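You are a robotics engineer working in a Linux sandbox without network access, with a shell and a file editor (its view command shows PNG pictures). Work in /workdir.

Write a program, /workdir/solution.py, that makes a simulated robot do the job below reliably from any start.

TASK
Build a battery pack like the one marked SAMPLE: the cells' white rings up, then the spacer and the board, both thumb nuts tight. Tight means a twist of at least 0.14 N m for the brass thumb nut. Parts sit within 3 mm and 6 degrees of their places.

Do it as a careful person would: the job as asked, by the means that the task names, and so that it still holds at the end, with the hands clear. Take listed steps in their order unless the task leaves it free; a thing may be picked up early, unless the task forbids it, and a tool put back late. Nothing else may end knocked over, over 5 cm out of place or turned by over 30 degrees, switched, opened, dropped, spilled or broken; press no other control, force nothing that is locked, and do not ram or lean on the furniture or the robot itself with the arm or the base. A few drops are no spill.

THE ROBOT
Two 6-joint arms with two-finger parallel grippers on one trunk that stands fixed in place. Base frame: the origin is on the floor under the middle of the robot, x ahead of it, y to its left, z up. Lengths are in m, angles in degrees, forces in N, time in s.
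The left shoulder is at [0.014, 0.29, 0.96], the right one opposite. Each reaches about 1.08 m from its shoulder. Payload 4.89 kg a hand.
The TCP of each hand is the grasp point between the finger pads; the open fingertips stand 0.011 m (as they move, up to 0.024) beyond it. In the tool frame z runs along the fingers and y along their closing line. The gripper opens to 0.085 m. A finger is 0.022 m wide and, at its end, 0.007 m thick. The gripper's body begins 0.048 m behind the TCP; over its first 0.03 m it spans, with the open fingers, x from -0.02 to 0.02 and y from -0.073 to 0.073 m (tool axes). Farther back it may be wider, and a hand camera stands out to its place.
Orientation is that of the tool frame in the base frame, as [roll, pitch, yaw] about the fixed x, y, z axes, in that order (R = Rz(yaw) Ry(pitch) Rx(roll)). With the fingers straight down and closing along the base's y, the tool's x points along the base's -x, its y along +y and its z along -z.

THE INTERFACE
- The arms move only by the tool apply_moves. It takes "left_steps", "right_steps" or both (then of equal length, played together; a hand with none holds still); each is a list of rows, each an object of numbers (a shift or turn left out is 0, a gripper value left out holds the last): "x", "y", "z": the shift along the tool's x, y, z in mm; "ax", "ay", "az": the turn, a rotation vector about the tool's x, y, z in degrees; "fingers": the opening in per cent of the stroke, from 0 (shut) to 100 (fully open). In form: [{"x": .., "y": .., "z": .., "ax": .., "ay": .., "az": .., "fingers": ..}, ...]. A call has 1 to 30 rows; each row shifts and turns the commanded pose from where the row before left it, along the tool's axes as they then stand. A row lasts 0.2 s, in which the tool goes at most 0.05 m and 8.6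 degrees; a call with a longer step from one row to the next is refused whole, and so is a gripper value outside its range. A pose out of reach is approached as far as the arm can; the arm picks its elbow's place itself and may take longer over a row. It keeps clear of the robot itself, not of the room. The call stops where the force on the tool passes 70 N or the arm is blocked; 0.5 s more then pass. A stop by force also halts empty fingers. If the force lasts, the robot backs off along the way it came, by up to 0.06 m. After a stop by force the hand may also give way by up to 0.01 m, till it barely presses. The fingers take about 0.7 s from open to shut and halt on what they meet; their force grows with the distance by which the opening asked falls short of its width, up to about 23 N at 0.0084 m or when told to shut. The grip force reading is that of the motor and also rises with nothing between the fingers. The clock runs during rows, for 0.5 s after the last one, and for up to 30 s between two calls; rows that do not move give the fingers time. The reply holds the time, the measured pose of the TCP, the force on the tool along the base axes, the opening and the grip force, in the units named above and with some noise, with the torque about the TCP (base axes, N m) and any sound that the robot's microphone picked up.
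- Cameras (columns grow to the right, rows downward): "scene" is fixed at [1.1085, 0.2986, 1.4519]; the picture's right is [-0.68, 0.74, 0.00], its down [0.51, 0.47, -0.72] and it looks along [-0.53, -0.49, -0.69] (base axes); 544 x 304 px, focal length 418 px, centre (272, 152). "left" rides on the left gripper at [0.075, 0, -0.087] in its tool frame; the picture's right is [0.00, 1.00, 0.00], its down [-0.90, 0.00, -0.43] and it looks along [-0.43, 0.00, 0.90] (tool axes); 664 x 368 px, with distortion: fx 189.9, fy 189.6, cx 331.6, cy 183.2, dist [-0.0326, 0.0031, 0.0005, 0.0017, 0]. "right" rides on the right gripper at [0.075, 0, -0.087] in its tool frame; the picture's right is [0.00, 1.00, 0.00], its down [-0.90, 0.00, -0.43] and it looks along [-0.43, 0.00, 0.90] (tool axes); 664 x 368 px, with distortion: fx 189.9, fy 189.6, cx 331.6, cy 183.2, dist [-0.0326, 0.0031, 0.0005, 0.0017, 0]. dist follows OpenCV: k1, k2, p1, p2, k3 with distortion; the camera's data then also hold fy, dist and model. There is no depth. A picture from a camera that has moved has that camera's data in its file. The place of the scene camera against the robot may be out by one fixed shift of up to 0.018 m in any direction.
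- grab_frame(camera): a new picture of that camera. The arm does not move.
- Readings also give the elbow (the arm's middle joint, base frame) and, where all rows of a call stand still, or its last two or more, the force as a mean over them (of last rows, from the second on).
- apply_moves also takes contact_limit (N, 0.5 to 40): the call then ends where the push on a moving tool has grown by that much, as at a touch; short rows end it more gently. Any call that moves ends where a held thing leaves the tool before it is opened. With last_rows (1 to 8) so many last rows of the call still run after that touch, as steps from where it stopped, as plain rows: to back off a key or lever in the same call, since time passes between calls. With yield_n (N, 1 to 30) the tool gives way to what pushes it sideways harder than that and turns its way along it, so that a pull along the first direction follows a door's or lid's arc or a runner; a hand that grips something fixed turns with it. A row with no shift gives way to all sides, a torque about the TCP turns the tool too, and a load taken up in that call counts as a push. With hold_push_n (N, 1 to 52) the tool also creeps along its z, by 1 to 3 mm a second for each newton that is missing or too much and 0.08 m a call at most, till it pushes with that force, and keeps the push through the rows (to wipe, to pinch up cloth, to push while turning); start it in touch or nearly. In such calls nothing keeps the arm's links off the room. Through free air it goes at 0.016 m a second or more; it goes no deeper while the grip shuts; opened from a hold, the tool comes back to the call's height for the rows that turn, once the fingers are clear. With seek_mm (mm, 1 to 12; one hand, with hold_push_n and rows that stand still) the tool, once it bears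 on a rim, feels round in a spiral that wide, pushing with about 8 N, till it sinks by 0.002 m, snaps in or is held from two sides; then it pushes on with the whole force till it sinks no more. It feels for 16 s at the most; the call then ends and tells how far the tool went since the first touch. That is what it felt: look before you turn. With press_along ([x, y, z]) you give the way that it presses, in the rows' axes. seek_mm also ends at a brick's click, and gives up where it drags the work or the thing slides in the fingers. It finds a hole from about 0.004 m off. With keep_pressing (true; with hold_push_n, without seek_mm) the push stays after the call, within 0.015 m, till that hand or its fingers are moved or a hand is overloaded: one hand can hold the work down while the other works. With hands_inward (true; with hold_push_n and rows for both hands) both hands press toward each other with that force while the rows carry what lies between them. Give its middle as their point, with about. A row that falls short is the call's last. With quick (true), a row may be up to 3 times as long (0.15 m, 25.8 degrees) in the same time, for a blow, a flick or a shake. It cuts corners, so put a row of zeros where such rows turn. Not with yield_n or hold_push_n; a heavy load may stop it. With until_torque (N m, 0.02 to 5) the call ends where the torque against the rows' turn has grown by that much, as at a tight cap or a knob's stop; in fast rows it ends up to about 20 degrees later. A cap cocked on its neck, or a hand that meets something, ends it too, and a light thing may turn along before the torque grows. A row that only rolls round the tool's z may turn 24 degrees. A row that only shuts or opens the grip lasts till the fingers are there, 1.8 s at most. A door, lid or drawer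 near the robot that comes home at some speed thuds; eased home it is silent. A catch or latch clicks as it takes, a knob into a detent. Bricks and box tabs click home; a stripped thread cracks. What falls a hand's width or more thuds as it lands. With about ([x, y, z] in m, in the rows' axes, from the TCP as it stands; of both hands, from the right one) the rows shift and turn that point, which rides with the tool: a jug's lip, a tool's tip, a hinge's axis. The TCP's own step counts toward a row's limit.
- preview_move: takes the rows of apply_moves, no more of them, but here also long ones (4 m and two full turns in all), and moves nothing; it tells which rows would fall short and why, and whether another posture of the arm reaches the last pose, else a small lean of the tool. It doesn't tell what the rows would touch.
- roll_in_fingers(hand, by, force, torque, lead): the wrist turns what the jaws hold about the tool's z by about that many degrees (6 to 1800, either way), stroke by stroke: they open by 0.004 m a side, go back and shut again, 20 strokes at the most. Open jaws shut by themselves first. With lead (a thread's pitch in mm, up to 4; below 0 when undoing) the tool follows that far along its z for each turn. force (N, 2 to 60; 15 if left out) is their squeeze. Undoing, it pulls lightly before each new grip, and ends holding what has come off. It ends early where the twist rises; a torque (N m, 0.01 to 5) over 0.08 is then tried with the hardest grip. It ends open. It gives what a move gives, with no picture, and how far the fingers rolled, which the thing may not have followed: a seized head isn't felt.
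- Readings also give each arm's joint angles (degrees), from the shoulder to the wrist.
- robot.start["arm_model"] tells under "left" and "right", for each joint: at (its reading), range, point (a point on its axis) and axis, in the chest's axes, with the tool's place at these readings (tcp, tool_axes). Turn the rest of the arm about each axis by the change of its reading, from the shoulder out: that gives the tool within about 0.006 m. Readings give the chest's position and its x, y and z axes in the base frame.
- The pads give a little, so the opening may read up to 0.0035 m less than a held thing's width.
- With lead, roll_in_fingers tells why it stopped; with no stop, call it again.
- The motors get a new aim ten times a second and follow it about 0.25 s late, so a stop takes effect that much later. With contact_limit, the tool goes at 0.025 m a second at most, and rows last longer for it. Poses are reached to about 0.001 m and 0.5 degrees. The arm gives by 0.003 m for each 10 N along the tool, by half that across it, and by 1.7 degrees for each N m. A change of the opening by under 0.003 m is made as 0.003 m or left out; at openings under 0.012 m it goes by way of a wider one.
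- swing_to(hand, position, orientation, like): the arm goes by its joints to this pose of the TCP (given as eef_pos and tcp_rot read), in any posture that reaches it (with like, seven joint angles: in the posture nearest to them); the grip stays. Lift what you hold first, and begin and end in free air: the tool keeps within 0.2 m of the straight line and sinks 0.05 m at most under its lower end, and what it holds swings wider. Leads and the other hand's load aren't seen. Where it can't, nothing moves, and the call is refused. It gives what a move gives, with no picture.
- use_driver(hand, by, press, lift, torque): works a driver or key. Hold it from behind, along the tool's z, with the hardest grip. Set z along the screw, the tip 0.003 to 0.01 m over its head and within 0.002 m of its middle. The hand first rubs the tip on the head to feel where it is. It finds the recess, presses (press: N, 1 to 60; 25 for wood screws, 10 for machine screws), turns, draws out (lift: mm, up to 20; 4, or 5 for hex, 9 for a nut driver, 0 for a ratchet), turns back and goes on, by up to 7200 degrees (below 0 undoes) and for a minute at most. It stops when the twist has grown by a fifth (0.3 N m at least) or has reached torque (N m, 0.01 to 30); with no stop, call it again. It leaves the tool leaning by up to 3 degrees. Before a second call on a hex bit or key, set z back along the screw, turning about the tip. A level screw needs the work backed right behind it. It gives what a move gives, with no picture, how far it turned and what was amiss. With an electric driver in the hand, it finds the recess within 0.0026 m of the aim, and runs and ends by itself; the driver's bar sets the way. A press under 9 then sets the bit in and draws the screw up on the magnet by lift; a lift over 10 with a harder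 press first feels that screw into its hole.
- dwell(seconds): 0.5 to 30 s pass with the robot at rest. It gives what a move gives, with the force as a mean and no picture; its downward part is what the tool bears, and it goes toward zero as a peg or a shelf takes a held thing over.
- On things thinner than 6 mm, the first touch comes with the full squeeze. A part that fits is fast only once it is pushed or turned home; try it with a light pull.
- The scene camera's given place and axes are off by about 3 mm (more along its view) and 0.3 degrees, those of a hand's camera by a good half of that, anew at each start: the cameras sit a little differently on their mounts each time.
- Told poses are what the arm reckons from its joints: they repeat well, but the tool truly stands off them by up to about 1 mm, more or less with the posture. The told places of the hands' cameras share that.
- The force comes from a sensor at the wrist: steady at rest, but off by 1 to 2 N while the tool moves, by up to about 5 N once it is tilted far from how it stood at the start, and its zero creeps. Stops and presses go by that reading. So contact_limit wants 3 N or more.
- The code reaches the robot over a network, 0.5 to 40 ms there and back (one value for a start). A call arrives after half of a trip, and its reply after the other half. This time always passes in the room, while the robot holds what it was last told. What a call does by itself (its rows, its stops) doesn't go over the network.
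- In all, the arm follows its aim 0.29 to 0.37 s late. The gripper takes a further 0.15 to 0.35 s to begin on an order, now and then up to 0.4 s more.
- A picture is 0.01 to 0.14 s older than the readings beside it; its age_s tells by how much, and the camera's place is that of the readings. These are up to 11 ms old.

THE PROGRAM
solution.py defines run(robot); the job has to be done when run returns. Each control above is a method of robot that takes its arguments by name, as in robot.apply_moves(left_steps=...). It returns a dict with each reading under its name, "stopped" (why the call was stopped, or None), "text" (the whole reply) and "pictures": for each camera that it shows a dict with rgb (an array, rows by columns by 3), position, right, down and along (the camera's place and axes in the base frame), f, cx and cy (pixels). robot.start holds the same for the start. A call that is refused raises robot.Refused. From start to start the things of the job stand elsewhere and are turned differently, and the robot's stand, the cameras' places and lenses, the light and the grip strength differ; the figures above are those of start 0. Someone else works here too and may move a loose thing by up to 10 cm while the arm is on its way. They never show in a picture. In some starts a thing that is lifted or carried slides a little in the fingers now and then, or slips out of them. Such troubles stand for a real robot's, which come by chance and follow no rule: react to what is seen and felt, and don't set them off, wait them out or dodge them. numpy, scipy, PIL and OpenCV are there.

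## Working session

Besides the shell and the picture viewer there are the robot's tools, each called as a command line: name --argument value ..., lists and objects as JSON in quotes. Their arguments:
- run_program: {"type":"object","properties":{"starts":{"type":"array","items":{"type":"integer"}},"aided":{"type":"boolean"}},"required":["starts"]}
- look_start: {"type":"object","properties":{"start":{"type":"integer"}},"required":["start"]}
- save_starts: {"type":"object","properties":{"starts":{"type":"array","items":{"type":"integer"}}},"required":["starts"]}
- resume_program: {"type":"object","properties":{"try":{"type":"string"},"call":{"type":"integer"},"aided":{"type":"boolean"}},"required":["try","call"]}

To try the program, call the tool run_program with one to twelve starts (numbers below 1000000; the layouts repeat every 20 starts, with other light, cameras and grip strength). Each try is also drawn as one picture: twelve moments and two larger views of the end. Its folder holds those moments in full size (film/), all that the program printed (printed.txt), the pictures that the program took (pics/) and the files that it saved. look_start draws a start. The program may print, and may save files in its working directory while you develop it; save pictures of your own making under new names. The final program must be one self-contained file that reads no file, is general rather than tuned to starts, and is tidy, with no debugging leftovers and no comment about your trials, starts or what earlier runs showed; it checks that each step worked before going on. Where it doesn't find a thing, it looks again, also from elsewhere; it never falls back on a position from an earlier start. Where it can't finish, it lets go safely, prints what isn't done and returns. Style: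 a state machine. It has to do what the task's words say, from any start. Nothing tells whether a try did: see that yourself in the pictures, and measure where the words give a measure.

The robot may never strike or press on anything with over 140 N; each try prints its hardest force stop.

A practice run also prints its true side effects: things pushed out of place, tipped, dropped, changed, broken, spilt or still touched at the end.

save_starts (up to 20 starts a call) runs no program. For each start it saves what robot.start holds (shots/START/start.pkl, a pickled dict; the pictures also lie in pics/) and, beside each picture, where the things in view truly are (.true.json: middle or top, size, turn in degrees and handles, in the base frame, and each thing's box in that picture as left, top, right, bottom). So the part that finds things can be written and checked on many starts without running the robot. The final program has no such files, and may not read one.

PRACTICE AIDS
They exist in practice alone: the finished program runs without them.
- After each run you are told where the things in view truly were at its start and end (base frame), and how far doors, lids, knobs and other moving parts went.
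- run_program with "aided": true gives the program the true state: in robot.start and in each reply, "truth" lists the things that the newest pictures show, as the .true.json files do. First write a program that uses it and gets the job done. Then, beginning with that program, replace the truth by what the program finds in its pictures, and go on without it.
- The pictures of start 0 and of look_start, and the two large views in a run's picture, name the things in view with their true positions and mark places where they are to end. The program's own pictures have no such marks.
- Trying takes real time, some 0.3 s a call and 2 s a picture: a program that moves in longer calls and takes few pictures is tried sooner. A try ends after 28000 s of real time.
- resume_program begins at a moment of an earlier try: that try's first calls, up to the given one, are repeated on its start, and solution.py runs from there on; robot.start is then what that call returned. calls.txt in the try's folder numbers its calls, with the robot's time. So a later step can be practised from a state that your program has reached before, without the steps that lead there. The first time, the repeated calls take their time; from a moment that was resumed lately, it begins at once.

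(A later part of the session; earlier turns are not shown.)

```bash
cd /workdir && ls && wc -l src/*.py && cat src/a_head.py src/b_shapes.py src/c_parts.py
```

```text
__pycache__
dev
pics
runs
shots
solution.py
src
src_old
start0
truthtab.py
v
   88 src/a_head.py
  170 src/b_shapes.py
  246 src/c_parts.py
  239 src/d_vision.py
  225 src/e_arm.py
  152 src/f_room.py
  541 src/g_job.py
 1661 total
"""Build the battery pack: four cells, spacer, protection board and two thumb nuts."""
import contextlib
import itertools
from functools import cached_property, lru_cache

import cv2
import numpy as np
from scipy.spatial.transform import Rotation

MM = 0.001
EX, EY, EZ = np.eye(3)


# ---------------------------------------------------------------- poses (4 x 4 matrices)

def unit(v):
    return v / np.maximum(np.linalg.norm(v, axis=-1, keepdims=True), 1e-12)


def pose(at=(0, 0, 0), axes=np.eye(3)):
    m = np.eye(4)
    m[:3, :3], m[:3, 3] = axes, at
    return m


def shift(x=0.0, y=0.0, z=0.0):
    return pose((x, y, z))


def turn(axis, degrees):
    return pose(axes=Rotation.from_rotvec(unit(np.asarray(axis, float)) * degrees, degrees=True).as_matrix())


def twist(v):
    """The pose of a shift (m) and a rotation vector (rad)."""
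    return pose(v[:3], Rotation.from_rotvec(v[3:]).as_matrix())


def untwist(m):
    return np.r_[m[:3, 3], Rotation.from_matrix(m[:3, :3]).as_rotvec()]


def inv(m):
    return pose(-m[:3, :3].T @ m[:3, 3], m[:3, :3].T)


def carry(m, points):
    return np.asarray(points) @ m[:3, :3].T + m[:3, 3]


def frame(at, z, x):
    """The pose with this z axis whose x axis lies nearest to x."""
    z = unit(np.asarray(z, float))
    y = unit(np.cross(z, x))
    return pose(at, np.column_stack([np.cross(y, z), y, z]))


def flat(at, yaw):
    return pose(at) @ turn(EZ, yaw)


def yaw_of(m):
    return np.degrees(np.arctan2(m[1, 0], m[0, 0]))


def angle(a, b):
    return np.degrees(np.arccos(np.clip(unit(a) @ unit(b), -1, 1)))


def tilt_of(m):
    return angle(m[:3, 2], EZ)


def apart(a, b):
    """Distance (m) and angle (degrees) between two poses."""
    v = untwist(inv(a) @ b)
    return np.linalg.norm(v[:3]), np.degrees(np.linalg.norm(v[3:]))


def squared(m):
    """The pose turned about its z axis so that its y axis lies nearest to the line on which the jaws close."""
    return frame(m[:3, 3], m[:3, 2], np.cross(EY, m[:3, 2]))


def wrap(degrees, period=360):
    return (degrees + period / 2) % period - period / 2


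# ---------------------------------------------------------------- shapes

class Prism:
    """An upright box or cylinder in a part's frame, given in mm; tint is the colour that sets it off."""

    def __init__(self, x, y, half, z0, z1, tint=None, corner=0.0, bores=()):
        self.at = np.array([x, y]) * MM
        self.round = np.isscalar(half)
        self.half = np.ones(2) * half * MM
        self.z = np.array([z0, z1]) * MM
        self.tint, self.corner, self.bores = tint, corner * MM, bores

    def span(self, eye, rays):
        """Where the rays enter and leave the prism; they miss it where they leave before they enter."""
        rays = np.where(np.abs(rays) < 1e-9, 1e-9, rays)
        low = np.r_[self.at - self.half, self.z[0]]
        high = np.r_[self.at + self.half, self.z[1]]
        a, b = (low - eye) / rays, (high - eye) / rays
        enter, leave = np.minimum(a, b).max(-1), np.maximum(a, b).min(-1)
        if self.round:
            off, run = eye[:2] - self.at, rays[..., :2]
            square = (run ** 2).sum(-1)
            middle = -(run @ off) / square
            chord = middle ** 2 - (off @ off - self.half[0] ** 2) / square
            root = np.sign(chord) * np.sqrt(np.abs(chord))
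            enter, leave = np.maximum(enter, middle - root), np.minimum(leave, middle + root)
        return enter, leave

    def first_hit(self, eye, rays):
        enter, leave = self.span(eye, rays)
        start = enter
        for bore in self.bores:
            a, b = bore.span(eye, rays)
            start = np.where((a <= enter + 1e-6) & (b > enter), b + 1e-6, start)
        return np.where((start < leave) & (leave > 0), start, np.inf)

    def distance(self, points):
        """How far the points are outside the prism; below zero inside it."""
        off = np.abs(points[:, :2] - self.at)
        if self.round:
            side = np.linalg.norm(off, axis=1) - self.half[0]
        else:
            side = np.linalg.norm(np.maximum(off - self.half, 0), axis=1) + np.minimum((off - self.half).max(1), 0)
        up = np.maximum(self.z[0] - points[:, 2], points[:, 2] - self.z[1])
        return np.hypot(np.maximum(side, 0), np.maximum(up, 0)) + np.minimum(np.maximum(side, up), 0)

    def skin(self, pitch):
        """Points all over the prism's surface."""
        low, high = np.r_[self.at - self.half, self.z[0]], np.r_[self.at + self.half, self.z[1]]
        ticks = [np.linspace(a, b, int(np.ceil((b - a) / pitch)) + 1) for a, b in zip(low, high)]
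        points = np.stack(np.meshgrid(*ticks), -1).reshape(-1, 3)
        points = points[(np.isclose(points, low) | np.isclose(points, high)).any(1)]
        if self.round:
            off = points[:, :2] - self.at
            points[:, :2] = self.at + off / np.maximum(np.linalg.norm(off, axis=1, keepdims=True) / self.half[0], 1)
        return points

    def outline(self, pitch):
        """Points and outward normals around the cross-section."""
        if self.round:
            a = np.linspace(0, 2 * np.pi, max(16, int(2 * np.pi * self.half[0] / pitch)), endpoint=False)
            normals = np.column_stack([np.cos(a), np.sin(a)])
            return self.at + normals * self.half[0], normals
        points, normals = [], []
        for n in np.array([[1., 0], [-1, 0], [0, 1], [0, -1]]):
            side = np.abs(n[::-1])
            reach = side @ self.half - self.corner - 1.5 * MM
            s = np.linspace(-reach, reach, max(3, int(2 * reach / pitch)))
            points.append(self.at + n * self.half + np.outer(s, side))
            normals.append(np.tile(n, (len(s), 1)))
        return np.vstack(points), np.vstack(normals)

    def edges(self, eye, pitch, heights=None):
        """Points, tangents and outward directions of the edges that may bound the prism, seen from eye."""
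        xy, n = self.outline(pitch)
        found = [(np.c_[xy, np.full(len(xy), z)], np.c_[-n[:, 1], n[:, 0], 0 * n[:, 0]], np.c_[n, 0 * n[:, 0]])
                 for z in (self.z if heights is None else heights)]
        off = eye[:2] - self.at
        if heights is None and self.round and np.linalg.norm(off) > 1.5 * self.half[0]:
            zs = np.arange(self.z[0] + 1.5 * MM, self.z[1] - 1.4 * MM, pitch)
            for side in (1, -1):
                a = np.arctan2(off[1], off[0]) + side * np.arccos(self.half[0] / np.linalg.norm(off))
                out = np.array([np.cos(a), np.sin(a), 0])
                found.append((np.r_[self.at, 0] + out * self.half[0] + np.outer(zs, EZ),
                              np.tile(EZ, (len(zs), 1)), np.tile(out, (len(zs), 1))))
        return [np.vstack(column) for column in zip(*found)]


class Shape:
    """Solid prisms, and marks that the camera can tell on them: flat patches, or the upper edges of bands."""

    def __init__(self, solids, marks=(), pitch=2.0):
        self.solids, self.marks, self.pitch = solids, marks, pitch * MM
        low = np.min([np.r_[s.at - s.half, s.z[0]] for s in solids], axis=0) / MM
        high = np.max([np.r_[s.at + s.half, s.z[1]] for s in solids], axis=0) / MM
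        self.hull = Prism(*(low + high)[:2] / 2, (high - low)[:2] / 2, low[2], high[2])

    @cached_property
    def skin(self):
        return np.vstack([solid.skin(4 * MM) for solid in self.solids])

    def distance(self, points):
        return np.min([solid.distance(points) for solid in self.solids], axis=0)

    def first_hit(self, eye, rays):
        hits = self.hull.first_hit(eye, rays)
        near = np.isfinite(hits)
        hits[near] = np.min([solid.first_hit(eye, rays[near]) for solid in self.solids], axis=0)
        return hits

    def contour(self, eye, pixel):
        """The outline and the marks' borders seen from eye: points, outward directions and tints."""
        found = []
        for prism in self.solids:
            if prism.tint is None:
                continue
            for source in [prism] + [bore for bore in prism.bores if bore.tint]:
                points, tangents, _ = source.edges(eye, self.pitch, None if source is prism else prism.z)
                rays = points - eye
                across = unit(np.cross(rays, tangents))
                step = across * np.linalg.norm(rays, axis=1, keepdims=True) * pixel
                free = [np.isinf(self.first_hit(eye, rays + step * k)) for k in (0.1, 2, -0.1, -2)]
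                ahead, behind = free[0] & free[1] & ~free[2], free[2] & free[3] & ~free[0]
                keep = ahead | behind
                found.append((points[keep], np.where(ahead[:, None], across, -across)[keep], source.tint))
        for mark in self.marks:
            points, tangents, out = mark.edges(eye, self.pitch * 0.7, mark.z[1:])
            band = mark.z[0] < mark.z[1]
            out = np.tile(EZ, (len(out), 1)) if band else out
            rays = points - eye
            across = unit(np.cross(rays, tangents))
            facing = (across * out).sum(1)
            across *= np.sign(facing)[:, None]
            near = 1 - 1.5 * MM / np.linalg.norm(rays, axis=1)
            keep = np.abs(facing) > 0.3
            for k in (-1.2 * MM, 0, 1.2 * MM):
                keep &= self.first_hit(eye, rays + out * k) > near
            found.append((points[keep], across[keep], mark.tint))
        return (np.vstack([f[0] for f in found]), np.vstack([f[1] for f in found]),
                np.concatenate([[TINT_NAMES.index(f[2])] * len(f[0]) for f in found]).astype(int))


class Thing:
    """A shape at a pose."""

    def __init__(self, shape, where):
        self.shape, self.pose, self.at = shape, where, where[:3, 3]

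    @cached_property
    def skin(self):
        return carry(self.pose, self.shape.skin)

    @property
    def middle(self):
        return carry(self.pose, np.r_[self.shape.hull.at, self.shape.hull.z.mean()])

    def moved(self, by):
        return Thing(self.shape, by @ self.pose)

    def hides(self, eye, points, beyond=1.0):
        """Which rays from eye meet the thing before they have gone that share of the way to the points."""
        back = inv(self.pose)
        return self.shape.first_hit(carry(back, eye), (points - eye) @ back[:3, :3].T) < beyond

    def gap(self, others, enough=0.04):
        """The distance to the nearest of the other things, or enough if that is less."""
        points = carry(inv(self.pose), np.vstack([np.zeros((0, 3))] + [other.skin for other in others]))
        return self.shape.distance(points[self.shape.hull.distance(points) < enough]).min(initial=enough)


# ---------------------------------------------------------------- the parts (mm)

# Mixes of red, green and blue that are higher on a surface than around it.
TINTS = {
    "dark": (-0.33, -0.33, -0.33),
    "bright": (0.33, 0.33, 0.33),
    "blue": (-1.0, 0.0, 0.75),
    "green": (-0.8, 0.9, -0.35),
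    "tinned": (0.9, 0.0, 0.1),
    "gold": (1.0, 0.0, -0.2),
    "brass": (0.6, 0.25, -0.85),
    "orange": (0.9, -0.2, -0.7),
    "slate": (-1.5, 0.0, 1.5),
}
TINT_NAMES = list(TINTS)

# Long parts lie along their x axis; z is up when they sit in the pack.
CUPS = (36, 12, -12, -36)
STUDS = (-62, 62)
PLATE_TOP, CUP_TOP, POST_TOP, CELL_TOP, STUD_TOP = 6, 18, 48, 71, 84
NUT_HOME = 79
PAD_HALF = 11

DOWN = pose(axes=np.diag([-1.0, 1.0, -1.0]))


class Part(Shape):
    """A kind of part.

    paint, half, level: its colour, its half size, and the height of that patch over the work board.
    origin: the height of its origin under that patch. rest: how high its rests carry it.
    width: what the jaws close on.
    mouth, home: how far over its seat it first meets the pack, and where a push (N) leaves it."""

    name = paint = half = level = origin = width = mouth = None
    rest, home, push, round = 0, 0, 10, False
    slack = (10, 10, 8, 12, 8, 8)
    yaws = range(0, 180, 10)

    def guesses(self, patch):
        """The poses that a patch of its paint may stand for."""
        return [patch @ shift(z=-self.origin * MM)]

    def refine(self, where, views, cover):
        return fit(self, views, where, self.slack, cover=cover)

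    def pinches(self, where):
        """Ways to grip it, as (cost, pose of the tool with its origin between the fingertips)."""
        raise NotImplementedError

    def lies(self):
        """Ways to lay it down, as turns from its own axes, the best first."""
        return [np.eye(4)]


class Base(Part):
    name, paint, half, level, origin, width = "base", "base", (74, 30), 4, 5, 24

    def __init__(self):
        cups = [Prism(x, 0, 12.2, PLATE_TOP, CUP_TOP, "dark", bores=[Prism(x, 0, 9.8, PLATE_TOP, 20)]) for x in CUPS]
        posts = [Prism(x, 0, 5.6, PLATE_TOP, POST_TOP, "dark") for x in STUDS]
        studs = [Prism(x, 0, 2.5, POST_TOP, STUD_TOP) for x in STUDS]
        feet = [Prism(0, 0, (66, 22), 0, 2.2)]
        super().__init__([Prism(0, 0, (74, 30), 2.2, PLATE_TOP, "dark", corner=5)] + cups + posts + studs + feet,
                         [Prism(x, 0, 4.6, 7, 7, "bright") for x in CUPS])

    def pinches(self, where):
        for yaw, pitch, roll in itertools.product((0, 180), (0, -10, 10, -20, 20), (0, -6, 6)):
            height = PLATE_TOP + 2 + PAD_HALF * np.sin(np.radians(abs(pitch))) + 0.3 * abs(roll)
            yield (abs(pitch) + 3 * abs(roll),
                   where @ flat((0, 0, height * MM), yaw) @ DOWN @ turn(EY, pitch) @ turn(EX, roll))


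class Strip(Part):
    """A long flat part, gripped across; depth is where the fingertips go, from its underside."""

    half, width, depth = (72, 15), 30, None

    def pinches(self, where):
        along = where[:3, 0]
        level = frame(where[:3, 3], EZ - along * along[2], along)
        for yaw, x, pitch in itertools.product((0, 180), (0, -12, 12, -24, 24), (0, -15, 15)):
            height = self.depth - self.half[1] * abs(where[2, 1]) + PAD_HALF * np.sin(np.radians(abs(pitch))) / 2
            yield abs(x) / 2 + 2 * abs(pitch), level @ flat((x * MM, 0, height * MM), yaw) @ DOWN @ turn(EY, pitch)


class Spacer(Strip):
    name, paint, level, origin, depth = "spacer", "spacer", 12, 7, 1
    mouth = STUD_TOP - POST_TOP

    def __init__(self):
        holes = [Prism(x, 0, 10, -1, 9, "blue") for x in CUPS]
        bosses = [Prism(x, 0, 7.2, 8, 23, "blue") for x in STUDS]
        super().__init__([Prism(0, 0, self.half, 0, 8, "blue", corner=1, bores=holes)] + bosses,
                         [Prism(x, 0, 2.9, 23, 23, "dark") for x in STUDS])


class Board(Strip):
    name, paint, level, origin, depth = "board", "board", 12, 2, -2.5
    rest, mouth, push = 10, STUD_TOP - CELL_TOP, 6

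    def __init__(self):
        rings = [Prism(x, 0, 7.1, 2, 2, "gold") for x in STUDS]
        pads = [Prism(x, 0, (4.6, 6.6), 2, 2, "tinned", corner=0.5) for x in (CUPS[0], CUPS[-1])]
        super().__init__([Prism(0, 0, self.half, 0.7, 2, "green"), Prism(0, 0, (7, 16), 2, 8)], rings + pads)


class Sample(Part):
    """The finished pack, known by its board."""

    name, paint, half, level, origin = "sample", "board", (66, 15), CELL_TOP + 2, CELL_TOP + 2
    slack = (10, 10, 8, 0.5, 0.5, 8)

    def __init__(self):
        top = self.level
        pads = [Prism(x, 0, (4.6, 6.6), top, top, "tinned", corner=0.5) for x in (CUPS[0], CUPS[-1])]
        super().__init__([Prism(0, 0, Strip.half, top - 1.3, top, "green"), Prism(0, 0, (7, 16), top, top + 6)]
                         + [Prism(x, 0, 11.5, top, top + 12) for x in STUDS], pads)


class Cell(Part):
    """Its origin is in its middle, the white ring at +z."""

    name, paint, half, level, origin, width = "cell", "cell", (28, 9), 13, 0, 18.4
    rest, mouth, round = 3, CUP_TOP - PLATE_TOP, True
    slack = (6, 6, 6, 8, 8, 0.1)
    radius, end, ring = 9.2, 32.5, 8.5

    def __init__(self):
        sleeve = self.end - self.ring
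        super().__init__([Prism(0, 0, self.radius, -self.end, sleeve, "orange"), Prism(0, 0, self.radius, sleeve, self.end)],
                         [Prism(0, 0, self.radius, 0, sleeve, "orange")], pitch=1.5)

    def guesses(self, patch):
        return [patch @ turn(EY, 90) @ shift(z=self.ring / 2 * MM)]

    def ring_light(self, where, view):
        """How light the picture is where the ring should be."""
        towards = carry(inv(where), view.eye[:3, 3]) * (1, 1, 0)
        spots = unit(towards) * self.radius + np.outer(self.end - self.ring * np.array([0.35, 0.5, 0.65]), EZ)
        return view.colours(view.project(carry(where, spots * MM)))[:, 0].mean()

    def refine(self, where, views, cover):
        turned = where @ shift(z=-self.ring * MM) @ turn(EX, 180)
        fits = [fit(self, views, guess, self.slack, cover=cover) for guess in (where, turned)]
        abeam = min(views, key=lambda view: abs(unit(view.eye[:3, 3] - where[:3, 3]) @ where[:3, 2]))
        return max(fits, key=lambda found: self.ring_light(found.pose, abeam))

    def pinches(self, where):
        axis = where[:3, 2]
        level = frame(where[:3, 3], EZ - axis * axis[2], axis)
        for yaw, x, pitch in itertools.product((0, 180), (-15, -9, -21), (0, -15, 15)):
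            height = -5 + PAD_HALF * np.sin(np.radians(abs(pitch))) / 2
            yield abs(x + 15) + abs(pitch), level @ flat((x * MM, 0, height * MM), yaw) @ DOWN @ turn(EY, pitch)

    def lies(self):
        return [turn(EY, side * slope) for slope in (90, 60, 45) for side in (1, -1)]


class Nut(Part):
    """Its origin is in its middle, the hub at -z."""

    name, paint, half, level, origin, width = "nut", "nut", (9, 9), 6, 3, 21.2
    mouth, home, push, round = STUD_TOP + 6 - NUT_HOME, 5, 5, True
    slack = (5, 5, 6, 15, 15, 0.1)
    yaws = range(0, 90, 45)
    wheel = (-3, 6)

    def __init__(self):
        super().__init__([Prism(0, 0, self.width / 2, *self.wheel, "brass"), Prism(0, 0, 6, -6, self.wheel[0], "brass")],
                         [Prism(0, 0, 2.6, z, z, "dark") for z in (6, -6)], pitch=1.0)

    def guesses(self, patch):
        upright = patch @ shift(z=-self.origin * MM)
        others = [turn(EX, 180)] + [turn(EZ, yaw) @ turn(EY, 90) for yaw in range(0, 360, 45)]
        return [upright] + [upright @ other for other in others]

    def refine(self, where, views, cover):
        """The knurled side shows poorly from above, so a small tilt is taken for none."""
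        other_way = where @ shift(z=sum(self.wheel) * MM) @ turn(EX, 180)
        fits = [fit(self, views, guess, self.slack, cover=cover) for guess in (where, other_way)]
        best = max(fits, key=lambda found: found.share + 0.02 * found.pose[2, 2])
        if tilt_of(best.pose) < 14:
            best.pose = pose(best.pose[:3, 3])
        return best

    def pinches(self, where):
        tilt, middle = tilt_of(where), carry(where, EZ * np.mean(self.wheel) * MM)
        if tilt < 8:
            stances = [(abs(pitch), yaw, pitch) for yaw in range(0, 360, 15) for pitch in (0, -12, 12, -24, 24)]
        else:
            way = np.degrees(np.arctan2(where[1, 2], where[0, 2]))
            yaws = [way] if tilt < 170 else range(0, 360, 30)
            leans = [lean for lean in (tilt, 50, 40, 30, 15, 0) if lean <= min(tilt, 50)]
            stances = [(min(tilt, 50) - lean, yaw + 90 - 90 * side, side * lean)
                       for yaw in yaws for lean in leans for side in (1, -1)]
        lowest = Thing(self, where).skin[:, 2].min()
        for cost, yaw, pitch in stances:
            aside = np.clip(pitch / 40, -1, 1) * -7 * MM
            pinch = flat(middle, yaw) @ DOWN @ turn(EY, pitch) @ shift(aside, 0, 3.5 * MM)
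            corner = pinch[2, 3] - PAD_HALF * MM * abs(pinch[2, 0])
            yield cost, shift(z=max(0, lowest + 0.8 * MM - corner)) @ pinch

    def lies(self):
        return [turn(EY, side * slope) for slope in (0, 15, 30, 45, 90) for side in (1, -1)]


BASE, SPACER, BOARD, SAMPLE, CELL, NUT = Base(), Spacer(), Board(), Sample(), Cell(), Nut()
PACK = Shape([Prism(0, 0, (75, 31), 0, 8), Prism(0, 0, (74, 16), 8, 87)])

# The places of the parts on the base, in the order of the work.
SEATS = ([Thing(CELL, shift(x * MM, 0, (PLATE_TOP + CELL.end) * MM)) for x in CUPS]
         + [Thing(SPACER, shift(z=POST_TOP * MM)), Thing(BOARD, shift(z=CELL_TOP * MM))]
         + [Thing(NUT, shift(x * MM, 0, NUT_HOME * MM)) for x in STUDS])

# The work board: x points away from the robot, z = 0 is its top.
BENCH_HALF, BENCH_THICK = (120, 300), 8
BENCH = Shape([Prism(0, 0, BENCH_HALF, -BENCH_THICK, 0, "slate", corner=12)], pitch=6.0)
BENCH_RESTS = Shape([Prism(x, y, (11, 4), 0, 10) for x in (-66, 0) for y in (-229, -151)]
                    + [Prism(-35, y, (20, 11), 0, 4) for y in (110, 160, 210, 260)])


def fingertip(opening):
    """How far the fingertips stand beyond the TCP."""
    return np.interp(opening, (0.018, 0.03, 0.045, 0.06, 0.075, 0.085), (24.3, 23.6, 22.0, 19.3, 15.0, 11.0)) * MM


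def hand_front(opening):
    """What the hand hides from its camera, in the tool frame."""
    half, tip = opening / MM / 2, fingertip(opening) / MM
    inner = min(half, 11)
    return Shape([Prism(0, side * (half + 5.5), (11.5, 6), tip - 40, tip + 0.5) for side in (1, -1)]
                 + [Prism(0, side * (inner + 75) / 2, (20, (75 - inner) / 2), -80, tip - 35) for side in (1, -1)]
                 + [Prism(0, 0, (22, 45), -80, -46)])


@lru_cache(maxsize=32)
def hand_body(opening):
    """The fingers, their links, the gripper's body and the camera, in the tool frame."""
    half, tip = opening / MM / 2, fingertip(opening) / MM
    fingers = [Prism(0, side * (half + thick / 2), (wide, thick / 2), tip - back, tip - front)
               for side in (1, -1) for wide, thick, back, front in ((PAD_HALF, 7.5, 14, 0), (PAD_HALF, 13, 38, 14), (20, 30, 55, 38))]
    return Shape(fingers + [Prism(0, 0, (20, 73), -80, -30), Prism(0, 0, 42, -260, -80),
                            Prism(-42, 0, (13, 18), -115, -80), Prism(70, 0, (28, 15), -115, -82)])
```

```bash
cd /workdir && cat src/d_vision.py src/e_arm.py
```

```text
# ---------------------------------------------------------------- pictures and model fitting

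# Shares of a contour that the pictures have to bear out.
SURE, LIKELY, DOUBTFUL = 0.85, 0.68, 0.5


class View:
    """One picture, with the pose of the tool and the opening (None for a fixed camera) at that time."""

    def __init__(self, camera, picture, opening):
        self.camera = camera
        self.tool = camera.told_pose(picture) @ inv(camera.told_mount)
        self.blinds = [] if opening is None else [Thing(hand_front(opening), self.tool)]
        rgb = picture["rgb"].astype(np.float32) * camera.balance
        self.rgb = cv2.GaussianBlur(rgb / max(np.percentile(rgb[:240:4, ::4].mean(2), 80), 20.0), (0, 0), 0.6)

    @property
    def eye(self):
        return self.tool @ self.camera.mount

    def project(self, points):
        return self.camera.project(carry(inv(self.eye), points))

    def sees(self, points, cover=()):
        """Which points lie in the picture and are not behind the hand, its load or the things in cover."""
        local = carry(inv(self.eye), points)
        uv = self.camera.project(local)
        seen = ((local[..., 2] > 0.02) & (np.abs(local[..., :2]).max(-1) < 2.3 * local[..., 2])
                & (uv > 3).all(-1) & (uv < np.array(self.rgb.shape[1::-1]) - 4).all(-1))
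        for thing in [*self.blinds, *cover]:
            seen[seen] = ~thing.hides(self.eye[:3, 3], points[seen])
        return seen

    def colours(self, uv):
        grid = np.asarray(uv, np.float32)
        grid = grid if grid.ndim == 3 else grid[:, None]
        return cv2.remap(self.rgb, grid[..., 0], grid[..., 1], cv2.INTER_CUBIC,
                         borderMode=cv2.BORDER_REPLICATE).reshape(np.shape(uv)[:-1] + (3,))


class Camera:
    """A hand camera: its lens, its white balance and its place on the tool."""

    def __init__(self, picture, tool):
        self.focal = np.array([picture["f"], picture.get("fy", picture["f"])])
        self.centre = np.array([picture["cx"], picture["cy"]])
        self.distortion = np.array(picture.get("dist", np.zeros(5)), float)
        self.told_mount = inv(tool) @ self.told_pose(picture)
        self.mount = self.told_mount.copy()
        lit = picture["rgb"].reshape(-1, 3).astype(np.float32)
        lit = lit[lit.mean(1) > max(np.percentile(lit.mean(1), 40), 1)]
        self.balance = 1 / np.median(lit / lit.mean(1, keepdims=True), axis=0)

    @staticmethod
    def told_pose(picture):
        axes = np.column_stack([picture["right"], picture["down"], picture["along"]])
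        return pose(picture["position"], Rotation.from_matrix(axes).as_matrix())

    def project(self, local):
        depth = np.maximum(local[..., 2], 1e-3)
        x, y = local[..., 0] / depth, local[..., 1] / depth
        k1, k2, p1, p2, k3 = self.distortion
        r = x * x + y * y
        gain = 1 + r * (k1 + r * (k2 + r * k3))
        bent = np.stack([x * gain + 2 * p1 * x * y + p2 * (r + 2 * x * x),
                         y * gain + p1 * (r + 2 * y * y) + 2 * p2 * x * y], -1)
        return bent * self.focal + self.centre


def find_edges(view, shape, where, reach, cover=()):
    """Search the picture across the shape's contour, up to reach pixels either way.

    Gives the contour's points in view, their pixels on the picture's edges, the normals, the tints and
    which of them were found. cover lists things that may stand in the way."""
    eye = view.eye[:3, 3]
    points, out, tints = shape.contour(carry(inv(where), eye), 1 / view.camera.focal[0])
    world, outward = carry(where, points), out @ where[:3, :3].T
    margin = outward * np.linalg.norm(world - eye, axis=1, keepdims=True) * 2 / view.camera.focal[0]
    keep = view.sees(world + margin, cover) & view.sees(world - margin, cover)
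    points, world, outward, tints = points[keep], world[keep], outward[keep], tints[keep]
    if len(points) == 0:
        return points, np.zeros((0, 2)), np.zeros((0, 2)), tints, np.zeros(0, bool)
    uv = view.project(world)
    tangent = unit(view.project(world + unit(np.cross(world - eye, outward)) * 0.2 * MM) - uv)
    normal = np.column_stack([-tangent[:, 1], tangent[:, 0]])
    normal *= np.sign(((view.project(world + outward * 0.2 * MM) - uv) * normal).sum(1))[:, None]
    steps = np.arange(-reach - 1.5, reach + 1.51, 0.5)
    line = uv[:, None] + steps[None, :, None] * normal[:, None]
    colours = sum(view.colours(line + tangent[:, None] * k) for k in (-1, 0, 1)) / 3
    profile = (colours * np.array(list(TINTS.values()))[tints][:, None]).sum(2)
    fall = profile[:, :-4] - profile[:, 4:]
    steps = steps[2:-2]
    peak = (fall[:, 1:-1] >= fall[:, :-2]) & (fall[:, 1:-1] > fall[:, 2:])
    best = np.argmax(peak * fall[:, 1:-1] * np.exp(-0.3 * (steps[1:-1] / reach) ** 2), axis=1) + 1
    row = np.arange(len(best))
    a, b, c = fall[row, best - 1], fall[row, best], fall[row, best + 1]
    found = peak[row, best - 1] & (b > 0.05)
    offset = steps[best] + 0.25 * (a - c) / np.minimum(a - 2 * b + c, -1e-9) * found
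    return points, uv + normal * offset[:, None], normal, tints, found


class Fit:
    """A fitted pose, with the share of the contour that the pictures bear out and its count of points."""

    def __init__(self, where, share, count):
        self.pose, self.share, self.count = where, share, count


def fit(shape, views, guess, slack, reaches=(6, 4, 3, 2, 1.5), cover=(), mount_slack=None, prior=None):
    """Fit the shape's pose to the views.

    slack: how far the pose may stand from prior (or guess), as three mm and three degrees in the shape's axes.
    With mount_slack (mm, degrees) the camera's place on the tool is fitted as well."""
    prior = guess if prior is None else prior
    camera = views[0].camera
    sigma = np.r_[np.array(slack[:3]) * MM, np.radians(slack[3:]), np.full(len(TINTS), 0.25)]
    state = np.r_[untwist(inv(prior) @ guess), np.zeros(len(TINTS))]
    if mount_slack:
        sigma = np.r_[sigma, np.full(3, mount_slack[0] * MM), np.full(3, np.radians(mount_slack[1]))]
        state = np.r_[state, untwist(inv(camera.told_mount) @ camera.mount)]

    def misses(x, edges):
        where = prior @ twist(x[:6])
        if mount_slack:
            camera.mount = camera.told_mount @ twist(x[-6:])
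        return np.concatenate([((view.project(carry(where, points)) - uv) * normal).sum(1) + x[6:][tints]
                               for view, (points, uv, normal, tints, _) in zip(views, edges)])

    for reach in reaches:
        edges = [find_edges(view, shape, prior @ twist(state[:6]), reach, cover) for view in views]
        found = np.concatenate([e[4] for e in edges])
        if found.sum() < 8:
            return Fit(guess, 0.0, 0)
        miss = misses(state, edges)
        slopes = np.column_stack([(misses(state + step, edges) - miss) / 1e-5 for step in np.eye(len(state)) * 1e-5])
        change = np.zeros(len(state))
        for scale in np.geomspace(reach, max(0.25 * reach, 0.35), 6):
            weight = found / (1 + ((miss + slopes @ change) / scale) ** 2) ** 2 / (0.25 * reach + 0.6) ** 2
            normal = (slopes.T * weight) @ slopes + np.diag(sigma ** -2)
            change = -np.linalg.solve(normal, (slopes.T * weight) @ miss + state / sigma ** 2)
        state = state + change
        miss = misses(state, edges)
    good = found & (np.abs(miss) < 0.8)
    return Fit(prior @ twist(state[:6]), good.mean(), int(good.sum()))


# ---------------------------------------------------------------- finding things

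def paints(rgb):
    """Which pixels have the colour of which thing."""
    light = rgb.mean(-1)
    r, g, b = np.moveaxis(rgb / (3 * np.maximum(light, 0.02)[..., None]), -1, 0)
    lit = light > 0.16
    neutral = (light > 0.45) & (np.abs(g - 0.333) < 0.02)
    return {
        "bench": neutral & (b - r > 0.032) & (b - r < 0.12),
        "table": neutral & (np.abs(b - r) <= 0.032),
        "base": (light < 0.36) & (np.ptp(rgb, axis=-1) < 0.14),
        "spacer": lit & (b > 0.43) & (r < 0.26) & (g < 0.38),
        "board": lit & (g > 0.39) & (g - r > 0.08) & (g - b > 0.06),
        "cell": lit & (r > 0.44) & (r - g > 0.75 * (g - b)) & (r - g > 0.13),
        "nut": lit & (g - b > 0.04) & (r >= g) & (r - g <= 0.75 * (g - b)),
    }


class Plan:
    """A view laid out on a level plane: masks of the paints over a grid in the plane's own x and y."""

    def __init__(self, view, plane, half, cell, cover=()):
        self.plane = plane
        xs, ys = (np.arange(-h, h + cell / 2, cell) for h in half)
        self.grid = np.stack(np.meshgrid(xs, ys, [0.0], indexing="ij"), -1)[:, :, 0]
        self.cell, self.points = cell, carry(plane, self.grid)
        self.seen = view.sees(self.points)
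        for thing in cover:
            self.seen &= ~thing.hides(view.eye[:3, 3], self.points, np.inf)
        colours = view.colours(np.clip(view.project(self.points), -5, 5000))
        self.masks = {name: mask & self.seen for name, mask in paints(colours).items()}

    def patches(self, paint, half, least, yaws=range(0, 180, 10), most=8):
        """Poses of the best-matching patches of that paint and half size (mm), the best first."""
        mask = self.masks[paint].astype(np.float32)
        rim = 8
        size = int((np.hypot(*half) + 2 * rim) * MM / self.cell)
        x, y = np.mgrid[-size:size + 1, -size:size + 1] * self.cell / MM
        scores = []
        for yaw in np.radians(yaws):
            out = np.maximum(np.abs(x * np.cos(yaw) + y * np.sin(yaw)) - half[0],
                             np.abs(y * np.cos(yaw) - x * np.sin(yaw)) - half[1])
            inner, border = out <= 0, (out > 2) & (out <= 2 + rim)
            kernel = (inner / inner.sum() - border / border.sum()).astype(np.float32)
            scores.append(cv2.filter2D(mask, -1, kernel, borderType=cv2.BORDER_CONSTANT))
        best, which = np.max(scores, axis=0), np.argmax(scores, axis=0)
        found = []
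        while len(found) < most and best.max() > least:
            peak = np.unravel_index(best.argmax(), best.shape)
            place = flat(self.grid[peak], yaws[which[peak]])
            found.append(self.plane @ place)
            best[(np.abs(carry(inv(place), self.grid)[..., :2]) < np.array(half) * 1.7 * MM).all(-1)] = 0
        return found


def find_bench(views, around, heights):
    """The work board's pose: its height is that at which the views agree on its outline."""
    best = (0.0, None)
    for height in heights:
        plans = [Plan(view, shift(*around, height), (0.4, 0.6), 6 * MM) for view in views]
        bench, table = (sum(plan.masks[name].astype(int) for plan in plans) for name in ("bench", "table"))
        agreement = (bench * (bench - 1)).sum() / ((bench * (bench - 1 + 2 * table)).sum() + 500)
        if agreement > best[0]:
            plans[0].masks["bench"] = bench > table
            best = (agreement, plans[0])
    if best[1] is None:
        return None
    found = best[1].patches("bench", BENCH_HALF, 0.3, yaws=range(-45, 46, 3), most=1)
    return found[0] if found else None


def fit_bench(views, guess):
    found = fit(BENCH, views, guess, (10, 10, 10, 0.1, 0.1, 3), (8, 6, 4, 3, 2)).pose
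    return flat(found[:3, 3], yaw_of(found))


def find_part(part, view, plane, half, cover):
    """Fits of this kind of part where the view shows its paint, within half (m) of the plane's origin."""
    plan = Plan(view, plane @ shift(z=part.level * MM), half, 2 * MM, cover)
    found = []
    for patch in plan.patches(part.paint, part.half, 0.25, part.yaws):
        if any(Thing(part, other.pose).hides(view.eye[:3, 3], patch[None, :3, 3], np.inf)[0] for other in found):
            continue
        best = Fit(patch, 0.0, 0)
        for guess in part.guesses(patch):
            if best.share < SURE:
                best = max(best, fit(part, [view], guess, part.slack, (9, 6, 4, 3, 2), cover), key=lambda f: f.share)
        if best.share > DOUBTFUL and best.count > 30:
            found.append(part.refine(best.pose, [view], cover))
    return found


# ---------------------------------------------------------------- arms

STROKE = 0.085
SAFE_ELBOW = 14
ROW_TURN = 8.0


class Setback(Exception):
    """A step did not work out; the state machine decides how to go on."""


class Chain:
    """The joints of one arm, to tell beforehand where it reaches."""

    def __init__(self, model, chest, tool):
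        self.used = [i for i, axis in enumerate(model["axis"]) if np.linalg.norm(axis) > 0.5]
        self.zero = np.radians(model["at"])[self.used]
        self.limits = np.radians(model["range"])[self.used]
        self.limits[2, 0] = np.radians(SAFE_ELBOW)
        self.points = carry(chest, model["point"])[self.used]
        self.axes = unit(np.array(model["axis"])[self.used] @ chest[:3, :3].T)
        self.tool = tool

    def forward(self, joints):
        """The tool's pose and its rates by each joint."""
        turns = Rotation.from_rotvec(self.axes * (joints - self.zero)[:, None]).as_matrix()
        links = [np.eye(4)]
        for rotation, point in zip(turns, self.points):
            links.append(links[-1] @ pose(point - rotation @ point, rotation))
        tool = links[-1] @ self.tool
        axes = np.array([link[:3, :3] @ axis for link, axis in zip(links, self.axes)])
        points = np.array([carry(link, point) for link, point in zip(links, self.points)])
        return tool, np.vstack([np.cross(axes, tool[:3, 3] - points).T, axes.T])

    def follow(self, joints, path):
        """The joints at the end of the path, or None where the arm cannot follow it."""
        for goal in path:
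            for _ in range(8):
                tool, rates = self.forward(joints)
                miss = np.r_[goal[:3, 3] - tool[:3, 3], untwist(goal @ inv(tool))[3:]]
                if np.abs(miss).max() < 1e-3:
                    break
                step = np.linalg.solve(rates.T @ rates + 1e-6 * np.eye(6), rates.T @ miss)
                joints = joints + step / max(1.0, np.abs(step).max() / 0.4)
            else:
                return None
            spare = np.degrees(np.minimum(joints - self.limits[:, 0], self.limits[:, 1] - joints))
            if spare.min() < 2 or abs(np.sin(joints[4])) < 0.3:
                return None
        return joints


class Rig:
    """The robot with its newest readings."""

    def __init__(self, robot):
        self.robot, self.readings = robot, robot.start
        self.left, self.right = Hand(self, "left"), Hand(self, "right")
        self.left.other, self.right.other = self.right, self.left
        self.hands = (self.left, self.right)

    def call(self, control, **arguments):
        self.readings = getattr(self.robot, control)(**arguments)
        return self.readings


class Hand:
    """One arm with its gripper and camera; load is what it holds, in the tool frame, and failures counts the setbacks with that load."""

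    def __init__(self, rig, side):
        self.rig, self.side, self.other = rig, side, None
        self.load = self.gripped = None
        self.failures = 0
        self.outward = 1 if side == "left" else -1
        start = rig.readings
        chest = pose(start["chest position"], np.array(start["chest axes"]).T)
        self.chain = Chain(start["arm_model"][side], chest, self.pose)
        self.camera = Camera(start["pictures"][side], self.pose)

    def reading(self, name):
        return np.array(self.rig.readings[f"{self.side}_{name}"], float)

    @property
    def pose(self):
        return pose(self.reading("eef_pos"), Rotation.from_euler("xyz", self.reading("tcp_rot"), degrees=True).as_matrix())

    @property
    def opening(self):
        return float(self.reading("grip_width"))

    @property
    def joints(self):
        return np.radians(self.reading("joint angles"))[self.chain.used]

    def stance(self, tool):
        """Position, lean (rotation vector, degrees) and yaw of a tool pose; the yaw is wound as the wrist winds."""
        axis = np.cross(-EZ, tool[:3, 2])
        lean = unit(axis) * angle(-EZ, tool[:3, 2])
        yaw = yaw_of(inv(twist(np.r_[0, 0, 0, np.radians(lean)])) @ tool @ DOWN)
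        reach = tool[:3, 3] - 0.24 * tool[:3, 2] - self.chain.points[0]
        bearing = np.degrees(np.arctan2(reach[1], reach[0])) + 9 * self.outward
        return np.r_[tool[:3, 3], lean, bearing + wrap(yaw - bearing)]

    def line(self, start, goal, step=0.04, swing=ROW_TURN):
        """Poses from start to goal, the TCP going straight."""
        a, b = self.stance(start), self.stance(goal)
        count = int(np.ceil(max(1, np.linalg.norm(b[:3] - a[:3]) / step,
                                np.hypot(np.linalg.norm(b[3:6] - a[3:6]) * 1.2, b[6] - a[6]) / swing)))
        return [twist(np.r_[s[:3], np.radians(s[3:6])]) @ turn(EZ, s[6]) @ DOWN for s in np.linspace(a, b, count + 1)[1:]]

    def reaches(self, *goals):
        """Whether the arm can go through these poses, one after the other, from where it is."""
        joints, at = self.joints, self.pose
        for goal in goals:
            joints, at = self.chain.follow(joints, self.line(at, goal, 0.15, 30)), goal
            if joints is None:
                return False
        return True

    def play(self, rows, **options):
        """Run rows; tells whether a touch has ended them. Any other stop is a setback."""
        for first in range(0, len(rows), 30):
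            stopped = self.rig.call("apply_moves", **{self.side + "_steps": rows[first:first + 30]}, **options)["stopped"]
            for hand in self.rig.hands:
                hand.check_load()
            if stopped and not options:
                raise Setback(f"the {self.side} arm was {stopped}")
            if stopped:
                return True
        return False

    def check_load(self):
        if self.load and not self.holds(self.load.shape):
            name, self.load = self.load.shape.name, None
            raise Setback(f"the {name} has left the {self.side} hand")

    def holds(self, part):
        return -4 < self.opening / MM - part.width < 2.5

    def rows(self, path):
        steps = [untwist(inv(a) @ b) for a, b in zip([self.pose] + path, path)]
        return [dict(zip(("x", "y", "z", "ax", "ay", "az"), np.r_[s[:3] / MM, np.degrees(s[3:])].tolist())) for s in steps]

    def move(self, *goals, opening=None, step=0.04, **options):
        """Go straight through the goals, setting the opening on the way."""
        path = []
        for goal in goals:
            at = path[-1] if path else self.pose
            if goal is goals[-1] or max(apart(at, goal) / np.array([MM, 1])) > 1:
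                path += self.line(at, goal, step)
        rows = self.rows(path)
        if opening is not None:
            rows[0]["fingers"] = 100 * min(opening / STROKE, 1.0)
        return self.play(rows, **options)

    def settle(self, goal):
        """Go to the goal and take out what the joints' friction leaves."""
        self.move(goal)
        for _ in range(5):
            miss = untwist(inv(self.pose) @ goal)
            if np.linalg.norm(miss[:2]) < 0.3 * MM and np.degrees(np.linalg.norm(miss[3:])) < 0.35:
                return
            self.move(self.pose @ twist(0.6 * miss))

    def feel(self, goal, step=0.004):
        """Go slowly to the goal or to a touch; gives the distance left."""
        self.move(goal, step=step, contact_limit=5)
        return apart(self.pose, goal)[0]

    def press(self, force, seconds, **options):
        """Push straight down."""
        self.play([{}] * int(seconds / 0.2), hold_push_n=force, press_along=(-self.pose[2, :3]).tolist(), **options)

    def grip(self, opening):
        self.play([{"fingers": 100 * min(opening / STROKE, 1.0)}])

    def take(self, thing):
        """Shut the jaws on the thing, which they centre."""
        self.grip(0)
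        if not self.holds(thing.shape):
            raise Setback(f"the {self.side} hand has missed the {thing.shape.name}")
        held = inv(self.pose) @ thing.pose
        held[1, 3] = 0
        if thing.shape.round:
            held = squared(pose(held[:3, 3], frame(EZ, held[:3, 2] * (1, 0, 1), EY)[:3, :3]))
        elif abs(held[1, 2]) < 0.13:
            held = frame(held[:3, 3], held[:3, 2] * (1, 0, 1), held[:3, 0] * (1, 0, 1))
        self.load, self.gripped, self.failures = Thing(thing.shape, held), held, 0

    def release(self, margin=14 * MM):
        self.load = None
        self.grip(self.opening + margin)

    def look(self):
        """A picture from rest; what the hand holds is measured anew in it."""
        self.play([{}, {}])
        view = View(self.camera, self.rig.robot.grab_frame(camera=self.side)["pictures"][self.side], self.opening)
        if self.load:
            self.measure_load(view)
            view.blinds.append(self.load.moved(view.tool))
        return view

    def measure_load(self, view):
        part, guess = self.load.shape, view.tool @ self.load.pose
        found = fit(part, [view], guess, (2.5, 0.6, 1.5, 0.5, 5, 0.5), (5, 4, 3, 2, 1.5), prior=view.tool @ self.gripped)
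        if found.share < SURE or apart(found.pose, guess)[0] > 1.5 * MM:
            slid = max((fit(part, [view], guess @ turn(EY, swing), (6, 1, 6, 3, 12, 2), (14, 10, 7, 5, 3, 2, 1.5))
                        for swing in (0, -12, 12)), key=lambda f: f.share)
            if slid.share > max(found.share + 0.04, DOUBTFUL):
                found, self.gripped = slid, inv(view.tool) @ slid.pose
        if found.share > DOUBTFUL:
            held = inv(view.tool) @ found.pose
            if part is CELL and found.share > SURE and abs(held[1, 3]) < 4 * MM:
                # The jaws centre a cell, so what it seems to lie aside is an error of the camera's place.
                centring = shift(y=-held[1, 3])
                self.camera.mount, held = centring @ self.camera.mount, centring @ held
            self.load = Thing(part, held)

    def facing(self, target, distance, yaw=0.0, lean=0.0):
        """The tool pose at which the camera faces target from that far; with lean 25 it looks straight down."""
        tool = turn(EZ, yaw) @ DOWN @ turn(EY, lean)
        eye = tool @ self.camera.mount
        return pose(np.asarray(target) - distance * eye[:3, 2] - eye[:3, 3], tool[:3, :3])
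```

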